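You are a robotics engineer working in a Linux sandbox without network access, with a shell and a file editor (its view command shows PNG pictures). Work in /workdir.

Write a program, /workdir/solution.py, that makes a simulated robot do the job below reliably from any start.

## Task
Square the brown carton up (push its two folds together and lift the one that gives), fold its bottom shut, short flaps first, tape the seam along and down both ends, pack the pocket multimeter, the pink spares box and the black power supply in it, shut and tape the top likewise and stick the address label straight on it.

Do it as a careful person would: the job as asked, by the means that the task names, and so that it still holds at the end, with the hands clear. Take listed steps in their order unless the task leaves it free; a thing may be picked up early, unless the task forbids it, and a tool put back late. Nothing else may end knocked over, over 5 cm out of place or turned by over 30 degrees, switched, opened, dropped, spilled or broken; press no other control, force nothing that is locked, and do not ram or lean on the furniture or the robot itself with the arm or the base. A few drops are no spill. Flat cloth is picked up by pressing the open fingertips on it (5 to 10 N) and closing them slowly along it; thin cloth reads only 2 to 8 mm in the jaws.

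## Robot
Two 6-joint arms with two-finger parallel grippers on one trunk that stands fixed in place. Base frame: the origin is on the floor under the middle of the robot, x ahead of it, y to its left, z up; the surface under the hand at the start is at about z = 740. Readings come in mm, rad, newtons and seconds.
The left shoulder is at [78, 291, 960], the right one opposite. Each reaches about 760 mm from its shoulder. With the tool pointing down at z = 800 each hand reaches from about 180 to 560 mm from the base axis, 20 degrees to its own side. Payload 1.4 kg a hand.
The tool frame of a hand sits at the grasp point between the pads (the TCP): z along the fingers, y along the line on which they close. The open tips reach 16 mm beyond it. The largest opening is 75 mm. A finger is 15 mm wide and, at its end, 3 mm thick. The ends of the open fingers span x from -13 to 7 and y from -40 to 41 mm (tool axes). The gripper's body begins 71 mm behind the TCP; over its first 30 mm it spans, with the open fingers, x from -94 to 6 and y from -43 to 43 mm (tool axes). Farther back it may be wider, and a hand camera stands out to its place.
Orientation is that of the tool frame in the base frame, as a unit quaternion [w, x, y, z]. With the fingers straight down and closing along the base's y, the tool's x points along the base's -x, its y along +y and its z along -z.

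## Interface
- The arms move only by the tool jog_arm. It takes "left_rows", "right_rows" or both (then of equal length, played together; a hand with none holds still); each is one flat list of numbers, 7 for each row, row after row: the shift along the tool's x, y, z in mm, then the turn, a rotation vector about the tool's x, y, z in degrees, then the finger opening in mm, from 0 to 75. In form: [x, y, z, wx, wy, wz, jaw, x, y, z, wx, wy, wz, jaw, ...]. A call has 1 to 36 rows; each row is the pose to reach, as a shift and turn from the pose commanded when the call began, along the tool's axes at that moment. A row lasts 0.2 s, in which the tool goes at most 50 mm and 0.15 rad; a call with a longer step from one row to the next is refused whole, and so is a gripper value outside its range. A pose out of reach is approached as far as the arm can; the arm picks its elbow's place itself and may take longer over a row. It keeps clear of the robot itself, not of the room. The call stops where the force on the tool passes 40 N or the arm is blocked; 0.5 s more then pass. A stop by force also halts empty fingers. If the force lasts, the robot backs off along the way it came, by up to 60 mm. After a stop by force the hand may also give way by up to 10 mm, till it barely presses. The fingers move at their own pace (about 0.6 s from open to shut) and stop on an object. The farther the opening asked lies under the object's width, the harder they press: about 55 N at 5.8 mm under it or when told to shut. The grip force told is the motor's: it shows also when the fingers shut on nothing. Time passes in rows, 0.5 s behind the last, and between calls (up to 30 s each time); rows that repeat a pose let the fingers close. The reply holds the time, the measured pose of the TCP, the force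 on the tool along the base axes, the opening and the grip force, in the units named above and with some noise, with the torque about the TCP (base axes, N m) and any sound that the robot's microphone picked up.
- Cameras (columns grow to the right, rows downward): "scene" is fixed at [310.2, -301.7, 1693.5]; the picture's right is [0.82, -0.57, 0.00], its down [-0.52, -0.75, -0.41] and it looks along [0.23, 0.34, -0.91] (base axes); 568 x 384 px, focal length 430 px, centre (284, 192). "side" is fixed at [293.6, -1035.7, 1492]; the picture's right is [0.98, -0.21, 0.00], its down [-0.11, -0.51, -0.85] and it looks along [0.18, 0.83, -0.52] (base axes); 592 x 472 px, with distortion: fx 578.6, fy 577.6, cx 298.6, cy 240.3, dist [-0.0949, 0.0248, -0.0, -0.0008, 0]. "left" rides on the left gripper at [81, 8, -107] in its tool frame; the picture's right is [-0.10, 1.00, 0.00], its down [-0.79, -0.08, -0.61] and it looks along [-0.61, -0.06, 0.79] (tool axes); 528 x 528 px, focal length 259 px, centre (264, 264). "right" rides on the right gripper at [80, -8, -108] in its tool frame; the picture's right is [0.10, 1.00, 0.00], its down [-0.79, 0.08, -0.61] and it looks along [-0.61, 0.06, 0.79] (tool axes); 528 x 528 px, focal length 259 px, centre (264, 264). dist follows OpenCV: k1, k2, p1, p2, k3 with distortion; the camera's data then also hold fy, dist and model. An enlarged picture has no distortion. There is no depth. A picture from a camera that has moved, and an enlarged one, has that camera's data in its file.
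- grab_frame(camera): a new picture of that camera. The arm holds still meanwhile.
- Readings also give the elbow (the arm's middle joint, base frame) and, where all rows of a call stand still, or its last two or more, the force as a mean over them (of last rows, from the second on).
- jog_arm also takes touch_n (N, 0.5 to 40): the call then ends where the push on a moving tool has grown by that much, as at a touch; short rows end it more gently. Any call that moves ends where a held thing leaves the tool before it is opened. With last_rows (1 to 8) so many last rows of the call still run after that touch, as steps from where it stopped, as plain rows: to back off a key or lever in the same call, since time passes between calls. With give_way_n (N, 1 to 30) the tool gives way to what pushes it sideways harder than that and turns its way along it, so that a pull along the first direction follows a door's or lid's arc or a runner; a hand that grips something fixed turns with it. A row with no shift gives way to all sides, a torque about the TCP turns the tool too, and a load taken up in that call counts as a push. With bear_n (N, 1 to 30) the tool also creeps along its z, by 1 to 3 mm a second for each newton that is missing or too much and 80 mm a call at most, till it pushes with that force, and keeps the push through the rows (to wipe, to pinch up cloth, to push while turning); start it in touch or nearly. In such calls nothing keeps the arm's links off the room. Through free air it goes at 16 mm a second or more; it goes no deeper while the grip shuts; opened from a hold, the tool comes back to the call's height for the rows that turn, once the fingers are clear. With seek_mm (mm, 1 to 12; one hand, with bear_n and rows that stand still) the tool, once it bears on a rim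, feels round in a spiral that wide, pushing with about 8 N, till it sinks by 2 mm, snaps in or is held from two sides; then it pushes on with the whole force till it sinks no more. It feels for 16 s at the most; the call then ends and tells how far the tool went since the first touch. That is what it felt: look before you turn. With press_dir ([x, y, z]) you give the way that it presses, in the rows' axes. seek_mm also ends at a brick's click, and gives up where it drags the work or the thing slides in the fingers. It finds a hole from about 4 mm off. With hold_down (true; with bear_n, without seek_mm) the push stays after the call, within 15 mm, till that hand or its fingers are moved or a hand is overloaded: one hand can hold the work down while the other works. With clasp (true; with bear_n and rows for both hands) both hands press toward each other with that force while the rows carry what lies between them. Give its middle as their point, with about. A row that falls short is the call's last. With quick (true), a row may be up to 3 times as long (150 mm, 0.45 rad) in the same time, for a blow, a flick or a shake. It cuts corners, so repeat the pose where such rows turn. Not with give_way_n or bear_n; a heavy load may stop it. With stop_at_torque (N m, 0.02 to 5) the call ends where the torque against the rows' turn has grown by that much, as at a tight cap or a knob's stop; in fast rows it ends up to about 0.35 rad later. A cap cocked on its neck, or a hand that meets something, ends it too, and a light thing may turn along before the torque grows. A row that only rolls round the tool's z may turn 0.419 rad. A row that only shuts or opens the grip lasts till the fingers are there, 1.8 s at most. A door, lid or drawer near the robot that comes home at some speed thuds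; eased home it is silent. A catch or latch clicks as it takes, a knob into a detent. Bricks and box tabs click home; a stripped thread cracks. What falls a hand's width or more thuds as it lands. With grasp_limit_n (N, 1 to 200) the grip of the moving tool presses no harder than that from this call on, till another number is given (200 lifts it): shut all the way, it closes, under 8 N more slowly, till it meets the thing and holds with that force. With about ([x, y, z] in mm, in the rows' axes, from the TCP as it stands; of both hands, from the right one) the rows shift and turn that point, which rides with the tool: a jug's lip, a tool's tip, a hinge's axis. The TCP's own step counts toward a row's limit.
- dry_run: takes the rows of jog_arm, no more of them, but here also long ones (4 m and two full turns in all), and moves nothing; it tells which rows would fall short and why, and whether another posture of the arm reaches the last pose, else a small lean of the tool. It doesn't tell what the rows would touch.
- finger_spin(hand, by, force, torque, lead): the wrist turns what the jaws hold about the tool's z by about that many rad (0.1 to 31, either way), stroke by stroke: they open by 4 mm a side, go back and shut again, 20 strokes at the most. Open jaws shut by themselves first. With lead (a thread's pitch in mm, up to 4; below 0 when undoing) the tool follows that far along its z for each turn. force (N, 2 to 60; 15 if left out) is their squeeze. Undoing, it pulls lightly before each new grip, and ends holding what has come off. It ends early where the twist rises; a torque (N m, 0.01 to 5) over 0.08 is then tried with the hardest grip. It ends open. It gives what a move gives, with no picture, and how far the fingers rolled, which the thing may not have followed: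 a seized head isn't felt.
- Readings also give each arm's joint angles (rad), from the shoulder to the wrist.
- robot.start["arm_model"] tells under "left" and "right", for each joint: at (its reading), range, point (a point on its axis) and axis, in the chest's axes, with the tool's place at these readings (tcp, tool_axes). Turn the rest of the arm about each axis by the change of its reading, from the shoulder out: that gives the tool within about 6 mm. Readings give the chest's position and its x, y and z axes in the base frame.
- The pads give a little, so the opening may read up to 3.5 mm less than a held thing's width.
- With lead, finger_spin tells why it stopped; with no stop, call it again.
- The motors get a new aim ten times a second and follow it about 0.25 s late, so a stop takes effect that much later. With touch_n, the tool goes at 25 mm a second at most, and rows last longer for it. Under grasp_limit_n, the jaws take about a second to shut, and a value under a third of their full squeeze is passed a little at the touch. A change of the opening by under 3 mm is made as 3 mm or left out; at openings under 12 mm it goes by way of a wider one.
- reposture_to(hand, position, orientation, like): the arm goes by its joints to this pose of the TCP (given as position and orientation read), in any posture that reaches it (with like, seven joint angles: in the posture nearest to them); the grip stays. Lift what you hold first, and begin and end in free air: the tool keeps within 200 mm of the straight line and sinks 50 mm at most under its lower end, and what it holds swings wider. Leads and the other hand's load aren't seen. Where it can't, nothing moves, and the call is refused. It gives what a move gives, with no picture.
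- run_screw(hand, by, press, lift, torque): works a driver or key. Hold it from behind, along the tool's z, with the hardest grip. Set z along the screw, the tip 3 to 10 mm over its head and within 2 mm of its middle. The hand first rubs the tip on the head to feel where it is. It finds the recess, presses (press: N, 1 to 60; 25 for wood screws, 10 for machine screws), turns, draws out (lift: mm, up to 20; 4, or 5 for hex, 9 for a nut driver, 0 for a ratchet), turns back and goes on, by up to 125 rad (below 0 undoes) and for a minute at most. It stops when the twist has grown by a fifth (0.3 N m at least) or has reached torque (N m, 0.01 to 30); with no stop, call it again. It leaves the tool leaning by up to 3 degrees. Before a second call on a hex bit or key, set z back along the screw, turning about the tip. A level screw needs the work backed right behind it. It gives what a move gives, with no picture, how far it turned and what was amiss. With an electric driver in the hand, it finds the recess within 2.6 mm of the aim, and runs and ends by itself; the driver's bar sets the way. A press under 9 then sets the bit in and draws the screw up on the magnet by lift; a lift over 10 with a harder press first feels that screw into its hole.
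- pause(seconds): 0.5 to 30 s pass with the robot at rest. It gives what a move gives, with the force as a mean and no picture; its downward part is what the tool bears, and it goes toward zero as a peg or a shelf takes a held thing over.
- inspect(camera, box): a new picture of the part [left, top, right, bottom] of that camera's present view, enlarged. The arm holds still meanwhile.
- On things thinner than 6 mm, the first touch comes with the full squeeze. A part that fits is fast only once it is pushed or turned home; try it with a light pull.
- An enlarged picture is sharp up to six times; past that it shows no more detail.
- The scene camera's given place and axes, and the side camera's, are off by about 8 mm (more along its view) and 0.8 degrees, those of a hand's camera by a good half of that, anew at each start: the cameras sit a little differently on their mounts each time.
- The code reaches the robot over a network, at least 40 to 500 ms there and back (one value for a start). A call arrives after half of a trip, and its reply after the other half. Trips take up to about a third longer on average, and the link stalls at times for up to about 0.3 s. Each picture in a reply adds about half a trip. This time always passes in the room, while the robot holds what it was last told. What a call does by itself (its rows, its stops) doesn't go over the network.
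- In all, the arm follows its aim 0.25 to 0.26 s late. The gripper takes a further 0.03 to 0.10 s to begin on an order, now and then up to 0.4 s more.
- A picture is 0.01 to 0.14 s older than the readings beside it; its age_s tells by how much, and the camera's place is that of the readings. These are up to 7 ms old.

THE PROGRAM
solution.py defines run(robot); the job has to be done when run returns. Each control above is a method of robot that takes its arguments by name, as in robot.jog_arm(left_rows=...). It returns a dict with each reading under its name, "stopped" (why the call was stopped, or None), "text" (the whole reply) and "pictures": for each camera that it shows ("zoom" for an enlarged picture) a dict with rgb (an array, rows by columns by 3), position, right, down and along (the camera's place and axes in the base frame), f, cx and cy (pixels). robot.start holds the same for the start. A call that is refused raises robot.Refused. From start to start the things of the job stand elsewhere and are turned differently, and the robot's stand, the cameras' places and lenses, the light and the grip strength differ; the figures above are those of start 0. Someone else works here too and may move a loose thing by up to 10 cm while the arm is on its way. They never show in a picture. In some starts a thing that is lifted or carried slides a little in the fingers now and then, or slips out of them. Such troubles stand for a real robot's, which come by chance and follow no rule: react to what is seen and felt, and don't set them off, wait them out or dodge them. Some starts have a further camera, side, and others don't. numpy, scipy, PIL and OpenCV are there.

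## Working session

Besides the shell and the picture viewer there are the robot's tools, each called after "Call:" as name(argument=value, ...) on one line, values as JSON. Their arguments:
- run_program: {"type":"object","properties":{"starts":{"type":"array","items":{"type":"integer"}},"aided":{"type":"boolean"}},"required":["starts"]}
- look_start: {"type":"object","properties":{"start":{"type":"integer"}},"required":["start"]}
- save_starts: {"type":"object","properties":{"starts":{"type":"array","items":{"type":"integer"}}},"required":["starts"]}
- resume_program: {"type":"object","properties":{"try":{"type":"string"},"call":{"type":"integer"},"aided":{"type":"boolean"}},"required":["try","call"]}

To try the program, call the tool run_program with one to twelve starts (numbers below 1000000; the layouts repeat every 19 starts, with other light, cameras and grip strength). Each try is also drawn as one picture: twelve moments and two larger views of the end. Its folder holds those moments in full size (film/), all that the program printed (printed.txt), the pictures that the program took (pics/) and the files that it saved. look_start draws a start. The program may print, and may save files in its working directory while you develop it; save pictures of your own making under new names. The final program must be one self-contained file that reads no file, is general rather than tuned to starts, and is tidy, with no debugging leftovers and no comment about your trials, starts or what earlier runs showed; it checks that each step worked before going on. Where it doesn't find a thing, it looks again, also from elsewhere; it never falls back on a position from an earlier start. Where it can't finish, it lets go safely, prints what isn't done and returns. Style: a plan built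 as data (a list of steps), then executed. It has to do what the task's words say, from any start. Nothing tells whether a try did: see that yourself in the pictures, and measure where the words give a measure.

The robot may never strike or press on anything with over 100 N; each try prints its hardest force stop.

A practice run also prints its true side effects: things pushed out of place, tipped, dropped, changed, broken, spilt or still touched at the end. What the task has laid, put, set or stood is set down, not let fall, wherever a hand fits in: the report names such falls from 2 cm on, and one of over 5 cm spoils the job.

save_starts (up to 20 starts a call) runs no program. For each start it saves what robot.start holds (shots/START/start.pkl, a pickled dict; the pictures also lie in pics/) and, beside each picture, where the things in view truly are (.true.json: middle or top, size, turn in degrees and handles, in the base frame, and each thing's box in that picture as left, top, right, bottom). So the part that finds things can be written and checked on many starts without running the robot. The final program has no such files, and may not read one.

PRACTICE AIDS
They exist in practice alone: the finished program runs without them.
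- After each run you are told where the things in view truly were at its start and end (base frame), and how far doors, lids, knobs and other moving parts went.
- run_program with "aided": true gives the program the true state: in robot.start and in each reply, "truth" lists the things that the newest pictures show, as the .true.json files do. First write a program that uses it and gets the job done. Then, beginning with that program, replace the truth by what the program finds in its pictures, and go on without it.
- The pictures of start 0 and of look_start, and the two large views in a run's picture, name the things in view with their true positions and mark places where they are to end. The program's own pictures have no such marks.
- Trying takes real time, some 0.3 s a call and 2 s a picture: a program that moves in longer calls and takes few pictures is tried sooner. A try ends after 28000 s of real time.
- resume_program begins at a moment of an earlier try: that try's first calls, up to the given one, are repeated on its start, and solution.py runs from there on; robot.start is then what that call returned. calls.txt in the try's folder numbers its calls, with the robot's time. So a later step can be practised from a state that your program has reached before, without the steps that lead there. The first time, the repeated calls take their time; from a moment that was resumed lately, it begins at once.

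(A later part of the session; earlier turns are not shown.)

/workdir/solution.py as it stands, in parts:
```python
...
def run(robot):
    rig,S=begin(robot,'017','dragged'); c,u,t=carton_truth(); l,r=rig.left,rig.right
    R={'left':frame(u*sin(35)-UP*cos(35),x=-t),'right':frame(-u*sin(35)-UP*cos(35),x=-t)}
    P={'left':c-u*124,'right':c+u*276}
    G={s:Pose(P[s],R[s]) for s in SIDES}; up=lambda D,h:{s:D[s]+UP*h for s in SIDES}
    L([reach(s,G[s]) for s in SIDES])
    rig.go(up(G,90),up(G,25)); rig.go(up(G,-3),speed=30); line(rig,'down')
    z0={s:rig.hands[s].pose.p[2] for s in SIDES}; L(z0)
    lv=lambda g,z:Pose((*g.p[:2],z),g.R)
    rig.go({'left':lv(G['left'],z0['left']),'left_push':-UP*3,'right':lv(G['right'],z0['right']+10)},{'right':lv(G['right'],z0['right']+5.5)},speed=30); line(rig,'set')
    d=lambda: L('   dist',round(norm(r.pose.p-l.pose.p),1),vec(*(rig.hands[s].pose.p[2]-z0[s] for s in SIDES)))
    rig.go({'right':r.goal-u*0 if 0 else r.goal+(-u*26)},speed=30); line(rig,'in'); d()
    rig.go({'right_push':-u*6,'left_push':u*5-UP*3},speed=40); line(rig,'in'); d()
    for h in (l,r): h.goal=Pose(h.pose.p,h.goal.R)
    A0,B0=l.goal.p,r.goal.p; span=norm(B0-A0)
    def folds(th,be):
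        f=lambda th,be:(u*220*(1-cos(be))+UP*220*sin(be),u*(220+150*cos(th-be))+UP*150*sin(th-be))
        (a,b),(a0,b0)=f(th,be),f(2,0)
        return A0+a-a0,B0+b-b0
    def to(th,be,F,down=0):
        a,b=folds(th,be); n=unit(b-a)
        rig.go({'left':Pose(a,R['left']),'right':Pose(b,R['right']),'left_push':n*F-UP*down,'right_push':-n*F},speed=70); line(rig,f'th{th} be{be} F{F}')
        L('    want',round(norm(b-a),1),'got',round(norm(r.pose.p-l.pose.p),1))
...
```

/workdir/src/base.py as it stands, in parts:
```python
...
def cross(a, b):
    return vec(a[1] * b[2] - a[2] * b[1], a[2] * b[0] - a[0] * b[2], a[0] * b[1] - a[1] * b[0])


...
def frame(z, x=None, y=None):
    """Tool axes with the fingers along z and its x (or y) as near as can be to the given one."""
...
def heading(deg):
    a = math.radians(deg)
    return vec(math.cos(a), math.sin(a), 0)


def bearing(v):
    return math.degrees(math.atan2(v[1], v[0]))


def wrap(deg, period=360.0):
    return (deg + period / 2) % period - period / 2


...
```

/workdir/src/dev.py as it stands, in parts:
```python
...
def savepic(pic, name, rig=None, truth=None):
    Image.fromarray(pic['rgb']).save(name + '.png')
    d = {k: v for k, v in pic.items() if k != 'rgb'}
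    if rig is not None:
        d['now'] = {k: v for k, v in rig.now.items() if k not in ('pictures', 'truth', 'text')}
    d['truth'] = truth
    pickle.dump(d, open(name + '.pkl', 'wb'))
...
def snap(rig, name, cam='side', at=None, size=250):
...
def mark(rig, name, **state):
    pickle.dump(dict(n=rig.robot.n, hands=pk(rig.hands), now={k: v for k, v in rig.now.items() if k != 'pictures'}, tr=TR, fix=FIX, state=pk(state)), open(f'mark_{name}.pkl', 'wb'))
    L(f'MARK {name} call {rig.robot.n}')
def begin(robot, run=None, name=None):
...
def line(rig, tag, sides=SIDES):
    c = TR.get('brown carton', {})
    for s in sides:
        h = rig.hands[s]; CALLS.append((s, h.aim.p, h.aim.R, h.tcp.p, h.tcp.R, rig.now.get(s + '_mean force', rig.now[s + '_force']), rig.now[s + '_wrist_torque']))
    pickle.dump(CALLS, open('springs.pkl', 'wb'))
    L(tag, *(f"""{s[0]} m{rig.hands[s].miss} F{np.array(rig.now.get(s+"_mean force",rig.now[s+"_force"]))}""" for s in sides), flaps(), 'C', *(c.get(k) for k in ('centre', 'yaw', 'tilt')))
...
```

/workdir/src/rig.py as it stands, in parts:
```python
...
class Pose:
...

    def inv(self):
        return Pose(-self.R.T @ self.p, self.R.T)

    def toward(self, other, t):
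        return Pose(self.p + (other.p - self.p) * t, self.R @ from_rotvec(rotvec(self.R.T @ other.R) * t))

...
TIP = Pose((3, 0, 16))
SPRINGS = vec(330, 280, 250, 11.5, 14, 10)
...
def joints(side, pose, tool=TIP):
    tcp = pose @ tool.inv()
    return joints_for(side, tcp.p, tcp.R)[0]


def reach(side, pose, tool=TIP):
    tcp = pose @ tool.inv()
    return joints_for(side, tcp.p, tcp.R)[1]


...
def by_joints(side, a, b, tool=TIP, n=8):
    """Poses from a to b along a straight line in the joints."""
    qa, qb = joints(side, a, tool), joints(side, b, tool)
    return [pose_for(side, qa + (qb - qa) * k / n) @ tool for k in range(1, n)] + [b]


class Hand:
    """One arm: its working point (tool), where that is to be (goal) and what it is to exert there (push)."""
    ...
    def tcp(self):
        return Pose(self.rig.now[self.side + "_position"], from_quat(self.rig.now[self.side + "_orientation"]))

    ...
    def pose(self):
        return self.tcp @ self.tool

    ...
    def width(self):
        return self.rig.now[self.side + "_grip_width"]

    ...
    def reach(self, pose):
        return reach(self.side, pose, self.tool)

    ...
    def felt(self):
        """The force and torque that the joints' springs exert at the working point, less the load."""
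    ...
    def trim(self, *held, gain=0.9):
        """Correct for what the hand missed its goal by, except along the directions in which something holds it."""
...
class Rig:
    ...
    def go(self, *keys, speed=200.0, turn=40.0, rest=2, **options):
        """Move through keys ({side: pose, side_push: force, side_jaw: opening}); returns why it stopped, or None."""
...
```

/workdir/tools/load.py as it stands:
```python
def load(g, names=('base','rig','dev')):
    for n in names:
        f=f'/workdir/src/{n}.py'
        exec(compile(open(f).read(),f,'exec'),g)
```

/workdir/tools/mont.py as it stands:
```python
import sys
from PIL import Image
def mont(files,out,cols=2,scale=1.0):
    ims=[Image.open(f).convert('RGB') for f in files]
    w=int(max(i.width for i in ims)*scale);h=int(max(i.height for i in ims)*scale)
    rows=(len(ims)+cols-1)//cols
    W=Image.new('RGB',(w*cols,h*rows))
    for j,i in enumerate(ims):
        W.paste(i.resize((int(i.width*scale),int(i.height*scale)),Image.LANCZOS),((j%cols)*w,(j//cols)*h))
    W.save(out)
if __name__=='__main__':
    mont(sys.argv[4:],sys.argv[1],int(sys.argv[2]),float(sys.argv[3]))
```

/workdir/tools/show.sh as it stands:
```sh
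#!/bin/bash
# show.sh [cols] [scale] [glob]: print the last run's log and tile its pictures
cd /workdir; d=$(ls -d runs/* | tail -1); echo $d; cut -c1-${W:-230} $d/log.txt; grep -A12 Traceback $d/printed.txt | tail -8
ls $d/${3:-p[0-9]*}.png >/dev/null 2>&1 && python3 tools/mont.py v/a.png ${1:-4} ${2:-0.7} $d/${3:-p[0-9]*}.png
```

Call:
resume_program(try="runs/017_start10", call=10, aided=true)

```text
start 10: the program ran to its end; ended at 64 s after 26 calls; force stops 0; side effects: none; picture: runs/018_start10/film.png
truly, at the start (base frame, mm): brown carton middle [430.0, -145.0, 742.0], turned -79.0 degrees; pocket multimeter middle [382.0, 202.0, 754.0], turned -12.0 degrees; brown carton inside top [389.0, -154.0, 818.0], turned -79.0 degrees; pink spares box middle [331.0, 70.0, 754.0], turned -5.0 degrees; black power supply middle [424.0, 75.0, 755.0], turned 140.0 degrees; address label middle [557.0, 225.0, 815.0], turned -106.0 degrees; brown carton left bottom flap middle [343.0, -127.0, 748.0], turned to 0.0 degrees (shut 90.0, open 0.0); brown carton front bottom flap middle [346.0, -162.0, 742.0], turned to 0.0 degrees (shut 90.0, open 0.0); brown carton left wall middle [423.0, -111.0, 748.0], turned to 2.0 degrees (shut 90.0, open 0.0); brown carton left top flap middle [504.0, -95.0, 748.0], turned to 0.0 degrees (shut 90.0, open 0.0); brown carton front top flap middle [515.0, -129.0, 742.0], turned to 0.0 degrees (shut 90.0, open 0.0); brown carton back bottom flap middle [374.0, -309.0, 751.0], turned to 0.0 degrees (shut 90.0, open 0.0); brown carton back wall middle [459.0, -293.0, 751.0], turned to 178.0 degrees (shut 90.0, open 0.0); label feeder middle [582.0, 218.0, 777.0], turned -106.0 degrees; brown carton right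 bottom flap middle [385.0, -343.0, 744.0], turned to -0.0 degrees (shut 90.0, open 0.0); brown carton right wall middle [466.0, -327.0, 744.0], turned to 2.0 degrees (shut 90.0, open 0.0)
truly, at the end (base frame, mm): brown carton middle [402.0, -131.0, 742.0], turned -89.0 degrees; pocket multimeter middle [382.0, 202.0, 754.0], turned -12.0 degrees; brown carton inside top [360.0, -132.0, 818.0], turned -89.0 degrees; pink spares box middle [331.0, 70.0, 754.0], turned -5.0 degrees; black power supply middle [424.0, 76.0, 755.0], turned 139.0 degrees; address label middle [557.0, 225.0, 815.0], turned -106.0 degrees; brown carton left wall middle [402.0, -96.0, 748.0], turned to 2.0 degrees (shut 90.0, open 0.0); brown carton left top flap middle [484.0, -95.0, 748.0], turned to 0.0 degrees (shut 90.0, open 0.0); brown carton left bottom flap middle [320.0, -97.0, 748.0], turned to 0.0 degrees (shut 90.0, open 0.0); brown carton front top flap middle [489.0, -131.0, 742.0], turned to 0.0 degrees (shut 90.0, open 0.0); brown carton front bottom flap middle [316.0, -132.0, 742.0], turned to 0.0 degrees (shut 90.0, open 0.0); brown carton back wall middle [404.0, -281.0, 751.0], turned to 178.0 degrees (shut 90.0, open 0.0); brown carton right wall middle [404.0, -317.0, 744.0], turned to 2.0 degrees (shut 90.0, open 0.0); brown carton back bottom flap middle [317.0, -282.0, 751.0], turned to 0.0 degrees (shut 90.0, open 0.0); brown carton back top flap middle [490.0, -280.0, 751.0], turned to 0.0 degrees (shut 90.0, open 0.0); brown carton right bottom flap middle [322.0, -317.0, 744.0], turned to -0.0 degrees (shut 90.0, open 0.0)
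truly, parts that move: brown carton left bottom flap turns from 90 (shut) to 0 (open) degrees: 0 at the start, 0 to 0 on the way, 0 at the end; brown carton front bottom flap turns from 90 (shut) to 0 (open) degrees: 0 at the start, 0 to 0 on the way, 0 at the end; brown carton left wall turns from 90 (shut) to 0 (open) degrees: 2 at the start, 2 to 2 on the way, 2 at the end; brown carton left top flap turns from 90 (shut) to 0 (open) degrees: 0 at the start, 0 to 0 on the way, 0 at the end; brown carton front top flap turns from 90 (shut) to 0 (open) degrees: 0 at the start, 0 to 0 on the way, 0 at the end; brown carton back bottom flap turns from 90 (shut) to 0 (open) degrees: 0 at the start, 0 to 0 on the way, 0 at the end; brown carton back wall turns from 90 (shut) to 0 (open) degrees: 178 at the start, 178 to 178 on the way, 178 at the end; brown carton right bottom flap turns from 90 (shut) to 0 (open) degrees: -0 at the start, -0 to -0 on the way, -0 at the end
```

```bash
cd /workdir; W=300 tools/show.sh 4 0.7
```

```text
runs/018_start10
[np.float64(1.008531500621744), np.float64(0.3952424428015415)]
down l m[ 1.3 -3.3  5.3] F[-2.   0.7  5.8] r m[-4.7 10.2 24.6] F[-4.4 -3.9 26.3] lw=2 C [402.0, -131.0, 742.0] -89.0 0
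{'left': np.float64(742.31716106759), 'right': np.float64(761.63878014528)}
set l m[ 1.  -2.2  0. ] F[ 2.2 -1.6  2.6] r m[0.  1.  1.9] F[-2.7  1.6  0.9] lw=2 C [402.0, -131.0, 742.0] -89.0 0
in l m[ 1.  -2.1 -0. ] F[ 2.  -1.4  2.5] r m[-1.5 -0.9 -0.3] F[ 2.8 -2.  -1.6] lw=2 C [402.0, -131.0, 742.0] -89.0 0
   dist 373.6 [-0.   5.2]
in l m[ 3.7 -6.8  2.4] F[-0.4  0.6  0.2] r m[-5.  15.9 10.7] F[-2.2  0.8  0.9] lw=2 C [402.0, -131.0, 742.0] -89.0 0
   dist 352.9 [ 2.4 16.2]
th2 be0 F12 l m[  8.5 -24.5  17.2] F[-2.4  1.6  1.2] r m[-7.2 29.1 16.6] F[ 3.3 -2.7 -1.6] lw=2 C [402.0, -131.0, 742.0] -89.0 0
    want 352.9 got 300.0
th12 be0 F14 l m[ 10.  -30.2  21.9] F[-1.4  0.6 -0.4] r m[-6.9 31.9 19. ] F[-1.6  0.2 -0.6] lw=2 C [402.0, -131.0, 742.0] -89.0 0
    want 353.1 got 292.1
th22 be0 F18 l m[ 12.2 -40.8  33.1] F[ 0.2 -0.4 -0.7] r m[-6.1 37.2 20.7] F[-1.   0.  -0.2] lw=2 C [402.0, -131.0, 742.0] -89.0 0
    want 350.7 got 272.9
th35 be0 F18 l m[ 12.3 -42.   35.3] F[-0.7  0.2 -0.6] r m[-3.6 33.1 16.9] F[ 2.7 -1.7 -0.9] lw=2 C [402.0, -131.0, 742.0] -89.0 0
    want 343.7 got 267.5
MARK given call 20
th50 be0 F15 l m[ 11.  -40.5  36.7] F[ 0.7 -0.6 -1.7] r m[-0.1 23.5  8.2] F[ 2.  -0.9 -0.7] lw=2 C [402.0, -131.0, 742.0] -89.0 0
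    want 330.3 got 260.6
th65 be0 F12 l m[  8.9 -33.   31. ] F[-1.6  0.5  0.2] r m[ 2.2 15.   2.9] F[ 2.8 -1.3 -0.1] lw=2 C [402.0, -131.0, 742.0] -89.0 0
    want 311.4 got 256.0
th80 be0 F10 l m[  7.2 -28.   26.2] F[ 1.1 -0.4 -0.1] r m[ 2.7  9.5 -0.1] F[ 1.9 -0.9 -0.8] lw=2 C [402.0, -131.0, 742.0] -89.0 0
    want 287.4 got 241.8
th95 be10 F9 l m[  6.2 -24.2  22.5] F[ 3.  -1.2 -1.8] r m[2.  9.3 1.2] F[ 1.9 -0.7 -0.8] lw=2 C [402.0, -131.0, 742.0] -89.0 0
    want 252.9 got 213.3
th110 be25 F8 l m[  5.1 -21.9  17.4] F[ 0.4 -0.2 -1.4] r m[ 1.8 10.9  3.6] F[-0.9 -0.3 -0.6] lw=2 C [402.0, -131.0, 742.0] -89.0 0
    want 211.5 got 176.1
th125 be40 F8 l m[  4.6 -21.2  17.7] F[-2.9  1.9 -0.4] r m[ 1.  13.6  7.4] F[-2.9  0.4 -0.6] lw=2 C [402.0, -131.0, 742.0] -89.0 0
    want 167.0 got 131.0
th137 be52 F8 l m[  4.2 -20.4  15.2] F[-2.1  1.6 -0.3] r m[-0.  15.7  9.5] F[-2.   0.4 -0.5] lw=2 C [402.0, -131.0, 742.0] -89.0 0
    want 130.2 got 94.5
MARK bent call 29
th125 be37 F6 l m[  3.  -16.2  12.4] F[ 3.7 -2.3 -0. ] r m[ 0.4 10.1  4.7] F[ 1.5 -0.6 -0.1] lw=2 C [402.0, -131.0, 742.0] -89.0 0
    want 168.7 got 141.5
th110 be20 F3 l m[ 3.  -8.1  9. ] F[-0.4  0.1  1.3] r m[0.2 4.4 0.5] F[ 3.1 -1.   0.1] lw=2 C [402.0, -131.0, 742.0] -89.0 0
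    want 214.4 got 199.5
th95 be5 F1 l m[ 1.2 -3.1  3.9] F[-0.1 -0.2  1.4] r m[0.7 1.9 0.3] F[ 1.4 -0.2  0.1] lw=2 C [402.0, -131.0, 742.0] -89.0 0
    want 255.8 got 249.7
th90 be0 F0 l m[-0.2 -0.   1.2] F[-0.  -0.2  1. ] r m[-0.2  0.6  0.1] F[ 2.  -0.6  0.1] lw=2 C [402.0, -131.0, 742.0] -89.0 0
    want 268.8 got 267.6
free l m[-0.3 -0.2 -1.2] F[ 2.5 -1.  -1.1] r m[1.3 0.9 1. ] F[-3.7  0.5 -0.7] lw=2 C [402.0, -131.0, 742.0] -89.0 0
later l m[-0.4 -0.2 -1.1] F[ 1.7 -0.9 -0.9] r m[1.4 0.9 1. ] F[-2.   0.6 -0.4] lw=2 C [402.0, -131.0, 742.0] -89.0 0
MARK square call 36
```

View /workdir/v/a.png

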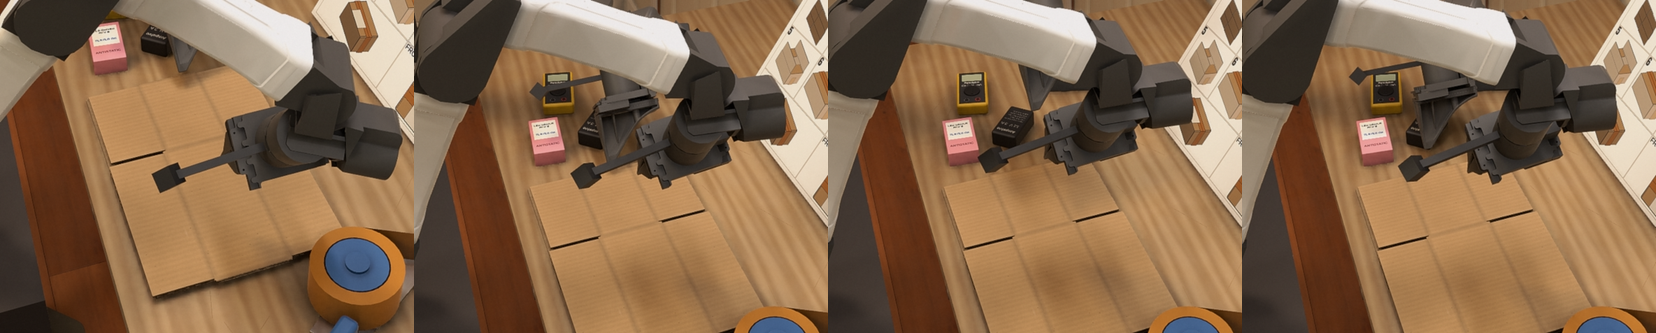

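```bash
cd /workdir; python3 - <<'EOF'
s=open('solution.py').read()
s=s.replace("'right':frame(-u*sin(35)-UP*cos(35),x=-t)}","'right':frame(-u*sin(20)-UP*cos(20),x=-t)}")
s=s.replace("P={'left':c-u*124,'right':c+u*276}","P={'left':c-u*121,'right':c+u*272-t*10}")
s=s.replace("z0['right']+5.5)","z0['right']+6.5)")
s=s.replace("rig.go({'right':r.goal-u*0 if 0 else r.goal+(-u*26)},speed=30); line(rig,'in'); d()","r.trim(); rig.go({'right':r.goal}); line(rig,'trim'); rig.go({'right':r.goal+(-u*30)},speed=30); line(rig,'in'); d()\n    for h in (l,r): h.goal=Pose(h.pose.p,h.goal.R)")
s=s.replace("    for h in (l,r): h.goal=Pose(h.pose.p,h.goal.R)\n    A0,B0=l.goal.p,r.goal.p;","    A0,B0=l.pose.p,r.pose.p;")
open('solution.py','w').write(s)
EOF
```

```text
(no output)
```

Call:
resume_program(try="runs/017_start10", call=10, aided=true)

```text
start 10: the program ran to its end; ended at 64 s after 27 calls; force stops 0; side effects: none; picture: runs/019_start10/film.png
truly, at the start (base frame, mm): brown carton middle [430.0, -145.0, 742.0], turned -79.0 degrees; pocket multimeter middle [382.0, 202.0, 754.0], turned -12.0 degrees; brown carton inside top [389.0, -154.0, 818.0], turned -79.0 degrees; pink spares box middle [331.0, 70.0, 754.0], turned -5.0 degrees; black power supply middle [424.0, 75.0, 755.0], turned 140.0 degrees; address label middle [557.0, 225.0, 815.0], turned -106.0 degrees; brown carton left bottom flap middle [343.0, -127.0, 748.0], turned to 0.0 degrees (shut 90.0, open 0.0); brown carton front bottom flap middle [346.0, -162.0, 742.0], turned to 0.0 degrees (shut 90.0, open 0.0); brown carton left wall middle [423.0, -111.0, 748.0], turned to 2.0 degrees (shut 90.0, open 0.0); brown carton left top flap middle [504.0, -95.0, 748.0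], turned to 0.0 degrees (shut 90.0, open 0.0); brown carton front top flap middle [515.0, -129.0, 742.0], turned to 0.0 degrees (shut 90.0, open 0.0); brown carton back bottom flap middle [374.0, -309.0, 751.0], turned to 0.0 degrees (shut 90.0, open 0.0); brown carton back wall middle [459.0, -293.0, 751.0], turned to 178.0 degrees (shut 90.0, open 0.0); label feeder middle [582.0, 218.0, 777.0], turned -106.0 degrees; brown carton right bottom flap middle [385.0, -343.0, 744.0], turned to -0.0 degrees (shut 90.0, open 0.0); brown carton right wall middle [466.0, -327.0, 744.0], turned to 2.0 degrees (shut 90.0, open 0.0)
truly, at the end (base frame, mm): brown carton middle [403.0, -128.0, 742.0], turned -92.0 degrees; pocket multimeter middle [382.0, 202.0, 754.0], turned -12.0 degrees; brown carton inside top [361.0, -126.0, 818.0], turned -92.0 degrees; pink spares box middle [331.0, 70.0, 754.0], turned -5.0 degrees; black power supply middle [425.0, 77.0, 755.0], turned 140.0 degrees; address label middle [557.0, 225.0, 815.0], turned -106.0 degrees; brown carton left wall middle [406.0, -16.0, 819.0], turned to 89.8 degrees (shut 90.0, open 0.0); brown carton left bottom flap middle [324.0, -14.0, 819.0], turned to -0.0 degrees (shut 90.0, open 0.0); brown carton left top flap middle [488.0, -18.0, 819.0], turned to -0.0 degrees (shut 90.0, open 0.0); brown carton right wall middle [400.0, -240.0, 819.0], turned to 89.8 degrees (shut 90.0, open 0.0); brown carton right bottom flap middle [317.0, -237.0, 818.0], turned to -0.0 degrees (shut 90.0, open 0.0); brown carton back wall middle [403.0, -128.0, 895.0], turned to 90.2 degrees (shut 90.0, open 0.0); brown carton right top flap middle [482.0, -242.0, 818.0], turned to -0.0 degrees (shut 90.0, open 0.0); brown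 carton back bottom flap middle [317.0, -126.0, 895.0], turned to 0.0 degrees (shut 90.0, open 0.0); brown carton back top flap middle [489.0, -131.0, 895.0], turned to 0.0 degrees (shut 90.0, open 0.0); brown carton front bottom flap middle [317.0, -125.0, 742.0], turned to 0.1 degrees (shut 90.0, open 0.0)
truly, parts that move: brown carton left bottom flap turns from 90 (shut) to 0 (open) degrees: 0 at the start, 0 to 0 on the way, -0 at the end; brown carton front bottom flap turns from 90 (shut) to 0 (open) degrees: 0 at the start, 0 to 0.1 on the way, 0.1 at the end; brown carton left wall turns from 90 (shut) to 0 (open) degrees: 2 at the start, 2 to 135 on the way, 89.8 at the end; brown carton left top flap turns from 90 (shut) to 0 (open) degrees: 0 at the start, 0 to 0 on the way, -0 at the end; brown carton front top flap turns from 90 (shut) to 0 (open) degrees: 0 at the start, 0 to 0 on the way, 0 at the end; brown carton back bottom flap turns from 90 (shut) to 0 (open) degrees: 0 at the start, 0 to 0 on the way, 0 at the end; brown carton back wall turns from 90 (shut) to 0 (open) degrees: 178 at the start, 45 to 178 on the way, 90.2 at the end; brown carton right bottom flap turns from 90 (shut) to 0 (open) degrees: -0 at the start, -0 to -0 on the way, -0 at the end
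```

```bash
cd /workdir; W=300 tools/show.sh 4 0.7
```

```text
runs/019_start10
[np.float64(1.0104656694925098), np.float64(0.6673944995669467)]
down l m[ 1.2 -2.2  4.1] F[-2.6  1.   5.2] r m[-3.9  3.8  5.7] F[-3.   1.9  7.9] lw=2 C [402.0, -131.0, 742.0] -89.0 0
{'left': np.float64(741.1338078879402), 'right': np.float64(742.6845280178712)}
set l m[ 1.  -1.4 -0.1] F[ 1.8 -1.6  1.4] r m[0.7 0.7 0.5] F[-2.5  1.1  1.1] lw=2 C [402.0, -131.0, 742.0] -89.0 0
trim l m[ 1.  -1.3 -0.1] F[ 2.  -2.   1.6] r m[0.4 0.5 0.3] F[-0.1  0.4  1.1] lw=2 C [402.0, -131.0, 742.0] -89.0 0
in l m[ 1.  -1.3 -0.1] F[ 1.8 -1.5  1.4] r m[-1.1 -1.1 -1.5] F[ 1.4 -1.4 -1.1] lw=2 C [402.0, -120.0, 742.0] -89.0 0
   dist 363.0 [-0.1  5. ]
in l m[ 0.5 -1.6  0.4] F[-3.9  5.1  3.2] r m[-5.   3.7  0.9] F[ 0.3 -5.  -0.6] lw=2 C [404.0, -118.0, 742.0] -91.0 0
   dist 357.8 [0.3 5.9]
th2 be0 F12 l m[ 0.7 -1.6  1.3] F[-1.9 12.4  1.8] r m[-2.   2.7 -0. ] F[  2.  -13.4  -0.7] lw=2 C [404.0, -117.0, 742.0] -91.0 0
    want 357.8 got 353.5
th12 be0 F14 l m[ 1.8 -1.8  1.5] F[-0.1 13.1  1.3] r m[ 0.6  1.6 -1.6] F[ -0.9 -13.2   0.3] lw=2 C [406.0, -117.0, 749.0] -91.0 4
    want 356.1 got 352.5
th22 be0 F18 l m[ 6.5 -4.3  3.1] F[-1.1 17.5 -1.9] r m[-1.2  2.  -2.2] F[  1.9 -17.1   2.5] lw=20 C [409.0, -118.0, 742.0] -92.0 0
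    want 351.7 got 345.0
th35 be0 F18 l m[ 7.3 -4.6  3. ] F[-0.9 18.3 -2.3] r m[-1.3  0.3 -2. ] F[  0.3 -16.3   6.6] lw=33 C [409.0, -118.0, 742.0] -92.0 0
    want 342.2 got 336.6
MARK given call 21
th50 be0 F15 l m[ 8.2 -4.3  5.4] F[ 2.  13.6 -2.7] r m[-0.6 -2.  -1.1] F[  1.6 -14.2  11.3] lw=50 C [409.0, -118.0, 743.0] -93.0 1
    want 326.0 got 322.0
th65 be0 F12 l m[ 8.1 -3.2  5.6] F[ 0.3 13.3 -1.7] r m[ 3.  13.2  7.4] F[  1.8 -10.2  16.7] lw=74 C [409.0, -118.0, 744.0] -93.0 1
    want 304.4 got 291.0
th80 be0 F10 l m[  6.1 -18.2  16.2] F[ 3.3  1.1 -2.8] r m[ 2.4 19.2  3.9] F[-0.5 -1.3  2.8] lw=101 C [405.0, -136.0, 751.0] -93.0 5
    want 277.8 got 240.2
th95 be10 F9 l m[  5.4 -18.6  15. ] F[ 0.3  0.6 -2.8] r m[ 2.9 16.5  1.7] F[ 3.4 -2.  -0.1] lw=114 C [405.0, -137.0, 769.0] -93.0 14
    want 245.5 got 208.5
th110 be25 F8 l m[  3.5 -16.   13. ] F[ 0.1  1.1 -2.6] r m[ 3.  16.9  3. ] F[ 2.  -1.6 -0.1] lw=128 C [404.0, -142.0, 796.0] -93.0 29
    want 208.9 got 174.7
th125 be40 F8 l m[ 3.  -6.6  4.8] F[-2.9  7.2 -1.6] r m[ 0.  10.2  1.8] F[-0.9 -5.  -0.7] lw=135 C [404.0, -148.0, 815.0] -94.0 42
    want 170.2 got 153.7
th137 be52 F8 l m[ 2.3 11.1 -9.3] F[-3.6 13.6 -2.5] r m[-1.7 -2.8  0.5] F[ -0.1 -12.1   4. ] lw=135 C [404.0, -155.0, 823.0] -95.0 48
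    want 138.8 got 151.8
MARK bent call 30
th125 be37 F6 l m[ 2.  -8.9  5.6] F[ 4.  -0.1 -0.9] r m[0.9 6.4 1.2] F[-0.3 -2.5  0.5] lw=135 C [403.0, -147.0, 812.0] -94.0 39
    want 170.4 got 154.8
th110 be20 F3 l m[ 1.5 -6.   5.1] F[ 0.9 -0.5  0.1] r m[-0.5  6.3  0.7] F[-2.  -1.  -0.2] lw=120 C [403.0, -132.0, 783.0] -92.0 22
    want 209.5 got 196.7
th95 be5 F1 l m[ 0.3 -1.4  2. ] F[-1.   0.5  1. ] r m[-0.4  4.2  0.8] F[ 3.2 -0.2  2.1] lw=103 C [403.0, -126.0, 751.0] -92.0 5
    want 246.2 got 240.9
th90 be0 F0 l m[-0.8  0.5  0.1] F[-1.2  0.5  0.8] r m[-0.8  2.7  0.8] F[-1.7  0.1  0.6] lw=98 C [403.0, -128.0, 742.0] -92.0 0
    want 257.7 got 256.4
free l m[ 0.7  0.6 -0.6] F[ 0.8 -0.9 -1.3] r m[-1.1  1.1 -1.1] F[-2.2 -0.  -0.6] lw=90 C [403.0, -128.0, 742.0] -92.0 0
later l m[ 0.9  0.5 -0.4] F[ 0.4 -0.4 -1. ] r m[-0.9  1.  -1. ] F[-1.4  0.2 -0.4] lw=90 C [403.0, -128.0, 742.0] -92.0 0
MARK square call 37
```

View /workdir/v/a.png

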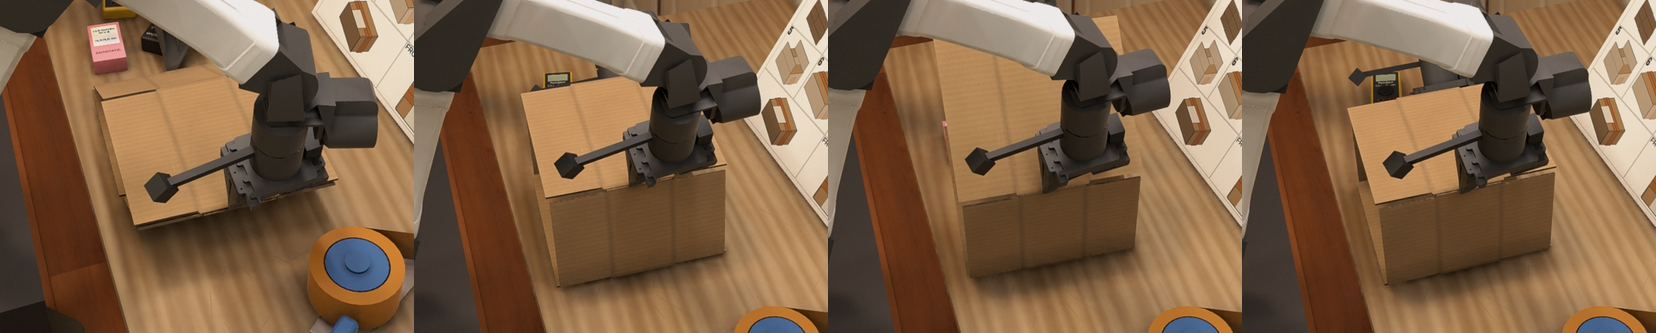

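```bash
cd /workdir
cat > solution.py <<'EOF'
import sys; sys.path.insert(0,'/workdir/tools')
from load import load; load(globals())
def turn_over(rig,C,u,C2,u2,by,top=905,tag=''):
    l,r=rig.left,rig.right; t=cross(UP,u); dyaw=wrap(bearing(u2)-bearing(u))
    X0=Pose(C); mid=lambda k,z:Pose((*(C+(C2-C)*k)[:2],z),rot(UP,dyaw*k)@rot(-u,by*k))
    path=[X0,mid(0,top)]+[mid(k/4,top) for k in range(1,5)]+[mid(1,C2[2]+12),mid(1,C2[2]-3)]
    def driver(lam,p,cam):
        perp=t*sin(p)+UP*cos(p)
        return Pose(-u*115,frame(u*sin(lam)+perp*cos(lam),x=(u*cos(lam)-perp*sin(lam))*cam))
    opts=[(min(reach('left',X@driver(*k)) for X in path),k) for k in [(lam,p,cam) for lam in (55,65) for p in ((120,135,150) if by>0 else (210,225,240)) for cam in (1,-1)]]
    room,k=max(opts); D=driver(*k); L('driver',k,room)
    def tail(X,g):
        uu=X.R@u; tt=cross(UP,uu); return Pose(X@(u*115),rot(-uu,-g)@frame(-uu*sin(40)-UP*cos(40),x=-tt))
    room,g=max((min(min(reach('right',tail(X,g)) for X in path),0.4)-g*1e-3,g) for g in (0,15,30,45,60)); L('tail',g,room)
    K=lambda X,o=0,F=0:{'left':X@D+X.R@u*-o,'right':tail(X,g)+X.R@u*o,'left_push':X.R@u*F,'right_push':X.R@u*-F}
    a=K(X0,30)
    rig.go({s:rig.hands[s].goal+UP*40 for s in SIDES})
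    pl,pr=by_joints('left',l.goal,a['left']+UP*60-u*20),by_joints('right',r.goal,a['right']+UP*60)
    rig.go(*[{'left':x,'right':y,'left_jaw':50,'right_jaw':0} for x,y in zip(pl,pr)],a); line(rig,'beside')
    rig.go(K(X0,-7),speed=40); line(rig,'touch')
    rig.go(K(X0,0,5)); line(rig,'clasp'); snap(rig,tag+'clasp','side',C,280)
    for i,X in enumerate(path[1:]):
        rig.go(K(X,0,5),speed=80,turn=25); line(rig,f'p{i}')
        if i in (2,4): snap(rig,tag+'turn','side',X.p,280)
    X=path[-1]+UP*3
    rig.go(K(X,0,0),K(X,30,0),speed=60); line(rig,'free'); snap(rig,tag+'free','side',X.p,280)
def run(robot):
    rig,S=begin(robot,'019','square'); c=vec(*TR['brown carton']['centre']); u=heading(TR['brown carton']['yaw']); c[2]=819
    rig.go({'left':rig.left.goal+(-u*15+UP*50),'right':rig.right.goal+u*20})
    turn_over(rig,c,u,vec(400,-160,864),heading(-60),90)
    L(TR['brown carton'],TR['brown carton inside'])
    mark(rig,'stood')
EOF
```

```text
(no output)
```

Call:
resume_program(try="runs/019_start10", call=37, aided=true)

```text
start 10: the program crashed; ended at 67 s after 2 calls; force stops 0; side effects: none; picture: runs/020_start10/film.png
truly, at the start (base frame, mm): brown carton middle [430.0, -145.0, 742.0], turned -79.0 degrees; pocket multimeter middle [382.0, 202.0, 754.0], turned -12.0 degrees; brown carton inside top [389.0, -154.0, 818.0], turned -79.0 degrees; pink spares box middle [331.0, 70.0, 754.0], turned -5.0 degrees; black power supply middle [424.0, 75.0, 755.0], turned 140.0 degrees; address label middle [557.0, 225.0, 815.0], turned -106.0 degrees; brown carton left bottom flap middle [343.0, -127.0, 748.0], turned to 0.0 degrees (shut 90.0, open 0.0); brown carton front bottom flap middle [346.0, -162.0, 742.0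], turned to 0.0 degrees (shut 90.0, open 0.0); brown carton left wall middle [423.0, -111.0, 748.0], turned to 2.0 degrees (shut 90.0, open 0.0); brown carton left top flap middle [504.0, -95.0, 748.0], turned to 0.0 degrees (shut 90.0, open 0.0); brown carton front top flap middle [515.0, -129.0, 742.0], turned to 0.0 degrees (shut 90.0, open 0.0); brown carton back bottom flap middle [374.0, -309.0, 751.0], turned to 0.0 degrees (shut 90.0, open 0.0); brown carton back wall middle [459.0, -293.0, 751.0], turned to 178.0 degrees (shut 90.0, open 0.0); label feeder middle [582.0, 218.0, 777.0], turned -106.0 degrees; brown carton right bottom flap middle [385.0, -343.0, 744.0], turned to -0.0 degrees (shut 90.0, open 0.0); brown carton right wall middle [466.0, -327.0, 744.0], turned to 2.0 degrees (shut 90.0, open 0.0)
truly, at the end (base frame, mm): brown carton middle [403.0, -128.0, 742.0], turned -92.0 degrees; pocket multimeter middle [382.0, 202.0, 754.0], turned -12.0 degrees; brown carton inside top [361.0, -126.0, 818.0], turned -92.0 degrees; pink spares box middle [331.0, 70.0, 754.0], turned -5.0 degrees; black power supply middle [425.0, 77.0, 755.0], turned 140.0 degrees; address label middle [557.0, 225.0, 815.0], turned -106.0 degrees; brown carton left wall middle [406.0, -16.0, 819.0], turned to 89.8 degrees (shut 90.0, open 0.0); brown carton left bottom flap middle [324.0, -14.0, 819.0], turned to -0.0 degrees (shut 90.0, open 0.0); brown carton left top flap middle [488.0, -18.0, 819.0], turned to -0.0 degrees (shut 90.0, open 0.0); brown carton right wall middle [400.0, -240.0, 819.0], turned to 89.8 degrees (shut 90.0, open 0.0); brown carton back wall middle [403.0, -128.0, 895.0], turned to 90.2 degrees (shut 90.0, open 0.0); brown carton right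 bottom flap middle [317.0, -237.0, 818.0], turned to -0.0 degrees (shut 90.0, open 0.0); brown carton right top flap middle [482.0, -242.0, 818.0], turned to -0.0 degrees (shut 90.0, open 0.0); brown carton back bottom flap middle [317.0, -126.0, 895.0], turned to 0.0 degrees (shut 90.0, open 0.0); brown carton back top flap middle [489.0, -131.0, 895.0], turned to 0.0 degrees (shut 90.0, open 0.0); brown carton front bottom flap middle [317.0, -125.0, 742.0], turned to 0.1 degrees (shut 90.0, open 0.0)
truly, parts that move: brown carton left bottom flap turns from 90 (shut) to 0 (open) degrees: 0 at the start, 0 to 0 on the way, -0 at the end; brown carton front bottom flap turns from 90 (shut) to 0 (open) degrees: 0 at the start, 0 to 0.1 on the way, 0.1 at the end; brown carton left wall turns from 90 (shut) to 0 (open) degrees: 2 at the start, 2 to 135 on the way, 89.8 at the end; brown carton left top flap turns from 90 (shut) to 0 (open) degrees: 0 at the start, 0 to 0 on the way, -0 at the end; brown carton front top flap turns from 90 (shut) to 0 (open) degrees: 0 at the start, 0 to 0 on the way, 0 at the end; brown carton back bottom flap turns from 90 (shut) to 0 (open) degrees: 0 at the start, 0 to 0 on the way, 0 at the end; brown carton back wall turns from 90 (shut) to 0 (open) degrees: 178 at the start, 45 to 178 on the way, 90.2 at the end; brown carton right bottom flap turns from 90 (shut) to 0 (open) degrees: -0 at the start, -0 to -0 on the way, -0 at the end
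Traceback (most recent call last):
  File "solution.py", line 30, in run
    turn_over(rig,c,u,vec(400,-160,864),heading(-60),90)
    ~~~~~~~~~^^^^^^^^^^^^^^^^^^^^^^^^^^^^^^^^^^^^^^^^^^^
  File "solution.py", line 18, in turn_over
    pl,pr=by_joints('left',l.goal,a['left']+UP*60-u*20),by_joints('right',r.goal,a['right']+UP*60)
                                  ~~~~~~~~~~~~~~~^~~~~
TypeError: unsupported operand type(s) for -: 'Pose' and 'float'
```

```bash
cd /workdir; W=400 tools/show.sh 4 0.7
```

```text
runs/020_start10
driver (55, 135, -1) 0.5711488095477755
tail 45 0.3351591265177786
  File "solution.py", line 30, in run
    turn_over(rig,c,u,vec(400,-160,864),heading(-60),90)
    ~~~~~~~~~^^^^^^^^^^^^^^^^^^^^^^^^^^^^^^^^^^^^^^^^^^^
  File "solution.py", line 18, in turn_over
    pl,pr=by_joints('left',l.goal,a['left']+UP*60-u*20),by_joints('right',r.goal,a['right']+UP*60)
                                  ~~~~~~~~~~~~~~~^~~~~
TypeError: unsupported operand type(s) for -: 'Pose' and 'float'
```

View /workdir/v/a.png

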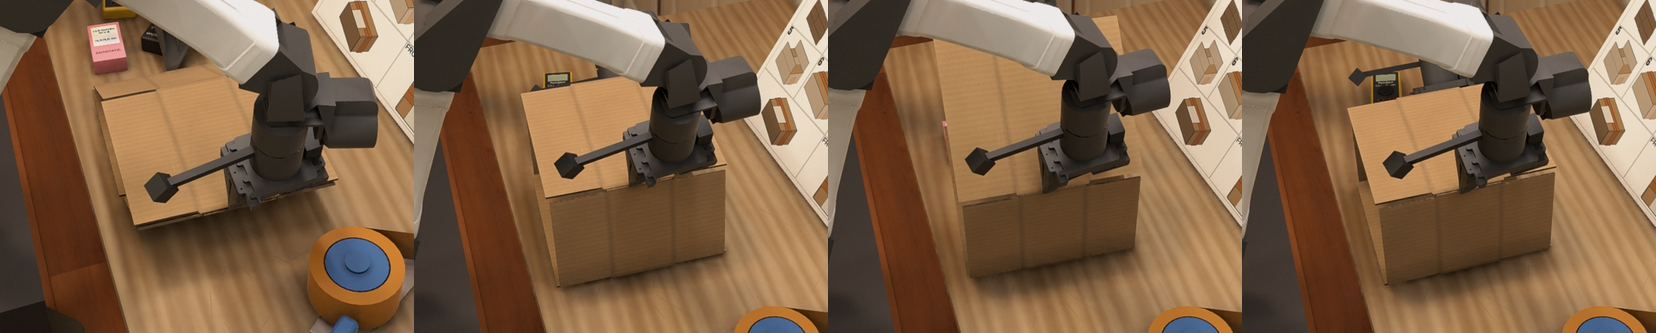

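```bash
cd /workdir; python3 - <<'EOF'
s=open('src/rig.py').read()
s=s.replace('''    def inv(self):''','''    def __sub__(self, shift):
        return Pose(self.p - shift, self.R)

    def inv(self):''')
open('src/rig.py','w').write(s)
EOF
cat > tools/fake.py <<'EOF'
# dry run of solution.py on an ideal robot: catches slips and unreachable rows
import sys,os,runpy,pickle,shutil,json,glob
import numpy as np
shutil.rmtree('/tmp/fake',ignore_errors=True); os.makedirs('/tmp/fake'); os.chdir('/tmp/fake')
g=runpy.run_path('/workdir/solution.py'); G=g['run'].__globals__
n=int(sys.argv[1]) if len(sys.argv)>1 else 10
class Fake:
    class Refused(Exception): pass
    def __init__(s):
        s.start=pickle.load(open(f'/workdir/shots/{n}/start.pkl','rb')); s.now=dict(s.start); s.k=0
        s.start['truth']=[x for c in('scene','side') for x in json.load(open(f'/workdir/shots/{n}/pics/000_{c}.true.json'))['things']]
    def rig(s):
        f=sys._getframe()
        while f:
            for v in f.f_locals.values():
                if type(v).__name__=='Rig': return v
            f=f.f_back
    def put(s,side,p,jaw=None):
        s.now[side+'_position']=p.p.tolist(); s.now[side+'_orientation']=G['to_quat'](p.R)
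        if jaw is not None: s.now[side+'_grip_width']=jaw
    def out(s): return {**s.now,'stopped':None,'text':'','pictures':{**s.start['pictures'],'zoom':s.start['pictures']['scene']},'truth':[]}
    def jog_arm(s,**k):
        rig=s.rig(); s.k+=1; s.now={**rig.now}
        for side in ('left','right'):
            if side+'_rows' in k:
                h=rig.hands[side]; R=np.reshape(k[side+'_rows'],(-1,7)); P=[h.aim@G['Pose'](r[:3],G['from_rotvec'](np.radians(r[3:6]))) for r in R]
                room=[G['joints_for'](side,p.p,p.R) for p in P]; i=int(np.argmin([r[1] for r in room]))
                if room[i][1]<0.03: print('LOW ROOM',side,'call',s.k,'row',i,round(room[i][1],2),P[i].p,np.degrees(room[i][0]),[f.f_lineno for f in [sys._getframe(j) for j in range(3,6)]])
                s.put(side,h.goal@h.tool.inv(),R[-1,6])
        return s.out()
    def reposture_to(s,hand,position,orientation,**k):
        s.now={**s.rig().now}; s.put(hand,G['Pose'](position,G['from_quat'](orientation))); return s.out()
    def __getattr__(s,name):
        def f(**k): s.now={**s.rig().now}; return s.out()
        return f
g['run'](Fake()); print('fake ok')
EOF
python3 tools/fake.py
```

```text
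fake ok
```

Call:
resume_program(try="runs/019_start10", call=37, aided=true)

```text
start 10: the program ran to its end; ended at 94 s after 17 calls; force stops 0; side effects: ship carton back is still touched; picture: runs/021_start10/film.png
truly, at the start (base frame, mm): brown carton middle [430.0, -145.0, 742.0], turned -79.0 degrees; pocket multimeter middle [382.0, 202.0, 754.0], turned -12.0 degrees; brown carton inside top [389.0, -154.0, 818.0], turned -79.0 degrees; pink spares box middle [331.0, 70.0, 754.0], turned -5.0 degrees; black power supply middle [424.0, 75.0, 755.0], turned 140.0 degrees; address label middle [557.0, 225.0, 815.0], turned -106.0 degrees; brown carton left bottom flap middle [343.0, -127.0, 748.0], turned to 0.0 degrees (shut 90.0, open 0.0); brown carton front bottom flap middle [346.0, -162.0, 742.0], turned to 0.0 degrees (shut 90.0, open 0.0); brown carton left wall middle [423.0, -111.0, 748.0], turned to 2.0 degrees (shut 90.0, open 0.0); brown carton left top flap middle [504.0, -95.0, 748.0], turned to 0.0 degrees (shut 90.0, open 0.0); brown carton front top flap middle [515.0, -129.0, 742.0], turned to 0.0 degrees (shut 90.0, open 0.0); brown carton back bottom flap middle [374.0, -309.0, 751.0], turned to 0.0 degrees (shut 90.0, open 0.0); brown carton back wall middle [459.0, -293.0, 751.0], turned to 178.0 degrees (shut 90.0, open 0.0); label feeder middle [582.0, 218.0, 777.0], turned -106.0 degrees; brown carton right bottom flap middle [385.0, -343.0, 744.0], turned to -0.0 degrees (shut 90.0, open 0.0); brown carton right wall middle [466.0, -327.0, 744.0], turned to 2.0 degrees (shut 90.0, open 0.0)
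truly, at the end (base frame, mm): brown carton middle [379.0, -20.0, 742.0], turned -93.0 degrees; pocket multimeter middle [384.0, 210.0, 754.0], turned -18.0 degrees; brown carton inside top [337.0, -18.0, 818.0], turned -93.0 degrees; pink spares box middle [313.0, 138.0, 754.0], turned -3.0 degrees; black power supply middle [427.0, 125.0, 755.0], turned 110.0 degrees; address label middle [557.0, 225.0, 815.0], turned -106.0 degrees; brown carton left bottom flap middle [300.0, 39.0, 795.0], turned to 0.1 degrees (shut 90.0, open 0.0); brown carton left wall middle [382.0, 35.0, 795.0], turned to 41.6 degrees (shut 90.0, open 0.0); brown carton back bottom flap middle [287.0, -128.0, 845.0], turned to 0.1 degrees (shut 90.0, open 0.0); brown carton back wall middle [373.0, -132.0, 845.0], turned to 138.4 degrees (shut 90.0, open 0.0); brown carton right top flap middle [452.0, -192.0, 792.0], turned to -0.0 degrees (shut 90.0, open 0.0); brown carton front bottom flap middle [293.0, -16.0, 742.0], turned to 0.5 degrees (shut 90.0, open 0.0); brown carton back top flap middle [459.0, -137.0, 845.0], turned to 0.1 degrees (shut 90.0, open 0.0); brown carton right wall middle [370.0, -188.0, 792.0], turned to 41.6 degrees (shut 90.0, open 0.0); brown carton left top flap middle [464.0, 30.0, 795.0], turned to -0.0 degrees (shut 90.0, open 0.0); brown carton right bottom flap middle [288.0, -183.0, 792.0], turned to -0.0 degrees (shut 90.0, open 0.0)
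truly, parts that move: brown carton left bottom flap turns from 90 (shut) to 0 (open) degrees: 0 at the start, 0 to 0.1 on the way, 0.1 at the end; brown carton front bottom flap turns from 90 (shut) to 0 (open) degrees: 0 at the start, 0 to 0.5 on the way, 0.5 at the end; brown carton left wall turns from 90 (shut) to 0 (open) degrees: 2 at the start, 2 to 89.8 on the way, 41.6 at the end; brown carton left top flap turns from 90 (shut) to 0 (open) degrees: 0 at the start, 0 to 0 on the way, -0 at the end; brown carton front top flap turns from 90 (shut) to 0 (open) degrees: 0 at the start, 0 to 0 on the way, 0 at the end; brown carton back bottom flap turns from 90 (shut) to 0 (open) degrees: 0 at the start, 0 to 0.1 on the way, 0.1 at the end; brown carton back wall turns from 90 (shut) to 0 (open) degrees: 178 at the start, 90.2 to 178 on the way, 138.4 at the end; brown carton right bottom flap turns from 90 (shut) to 0 (open) degrees: -0 at the start, -0 to -0 on the way, -0 at the end
```

```bash
cd /workdir; W=400 tools/show.sh 4 0.7
```

```text
runs/021_start10
driver (55, 135, -1) 0.5711488095477755
tail 45 0.3351591265177786
beside l m[-1.   0.8  0.5] F[-0.9  0.7  1.3] r m[-8.6  1.6 -2.9] F[ 0.2 -0.2  1.2] lw=90 C [403.0, -128.0, 742.0] -92.0 0
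touch l m[ 1.9  5.5 -3.1] F[-1.4  4.8  1.5] r m[-6.1 -3.3 -7. ] F[ 1.3 -4.4 -0.3] lw=88 C [406.0, -126.0, 742.0] -92.0 0
clasp l m[ 0.4 -2.4  4.2] F[ 0.5  2.4 -2.3] r m[-10.2   3.9  -4.9] F[-0.2 -2.8 -1.2] lw=88 C [404.0, -127.0, 742.0] -93.0 0
p0 l m[-2.6 -7.8  8.6] F[ 0.3  0.8 -2. ] r m[-13.2   8.7  -4. ] F[ 0.  -0.4 -2. ] lw=73 C [403.0, -126.0, 772.0] -93.0 16
p1 l m[  1.9 -11.9  13.9] F[-1.6  1.3 -0. ] r m[-16.8  11.6   1. ] F[-2.   1.6 -0.4] lw=79 C [406.0, -108.0, 742.0] -89.0 0
p2 l m[  6.9 -11.   14.6] F[-2.4  1.4 -0.1] r m[-18.4  12.2   3.6] F[-2.2  1.2 -0.3] lw=79 C [406.0, -108.0, 742.0] -89.0 0
p3 l m[ 9.6 -7.4 11. ] F[-2.5  1.3  0.3] r m[-20.   12.3   6. ] F[-3.   1.1  0. ] lw=79 C [406.0, -108.0, 742.0] -89.0 0
p4 l m[13.7 -6.2 11.4] F[-0.7  0.8  2.3] r m[-19.3  11.4   8.3] F[-3.4  1.6 -0.2] lw=77 C [406.0, -107.0, 742.0] -89.0 1
p5 l m[ 15.5 -15.8  33.6] F[-0.1 -2.6  9.2] r m[-18.9  16.6  19.2] F[-0.3 -1.4  6.6] lw=72 C [406.0, -107.0, 742.0] -89.0 0
p6 l m[ 14.7 -19.5  44.1] F[-1.7 -3.6 12.5] r m[-18.   20.7  30.4] F[ 0.  -5.1 14.6] lw=69 C [406.0, -107.0, 742.0] -89.0 0
free l m[ 1.6 -3.5  6. ] F[ 1.5 -2.2 -0.6] r m[-7.7  3.2  2.6] F[-3.1  2.2  0.1] lw=42 C [379.0, -20.0, 742.0] -93.0 0
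{'name': 'brown carton', 'centre': [379.0, -20.0, 742.0], 'size': [220.0, 96.0, 4.0], 'yaw': -93.0, 'tilt': 0, 'foot_top_z': [740.0, 743.0]} {'name': 'brown carton inside', 'top': [337.0, -18.0, 818.0], 'size': [208.0, 138.0], 'yaw': -93.0}
MARK stood call 54
```

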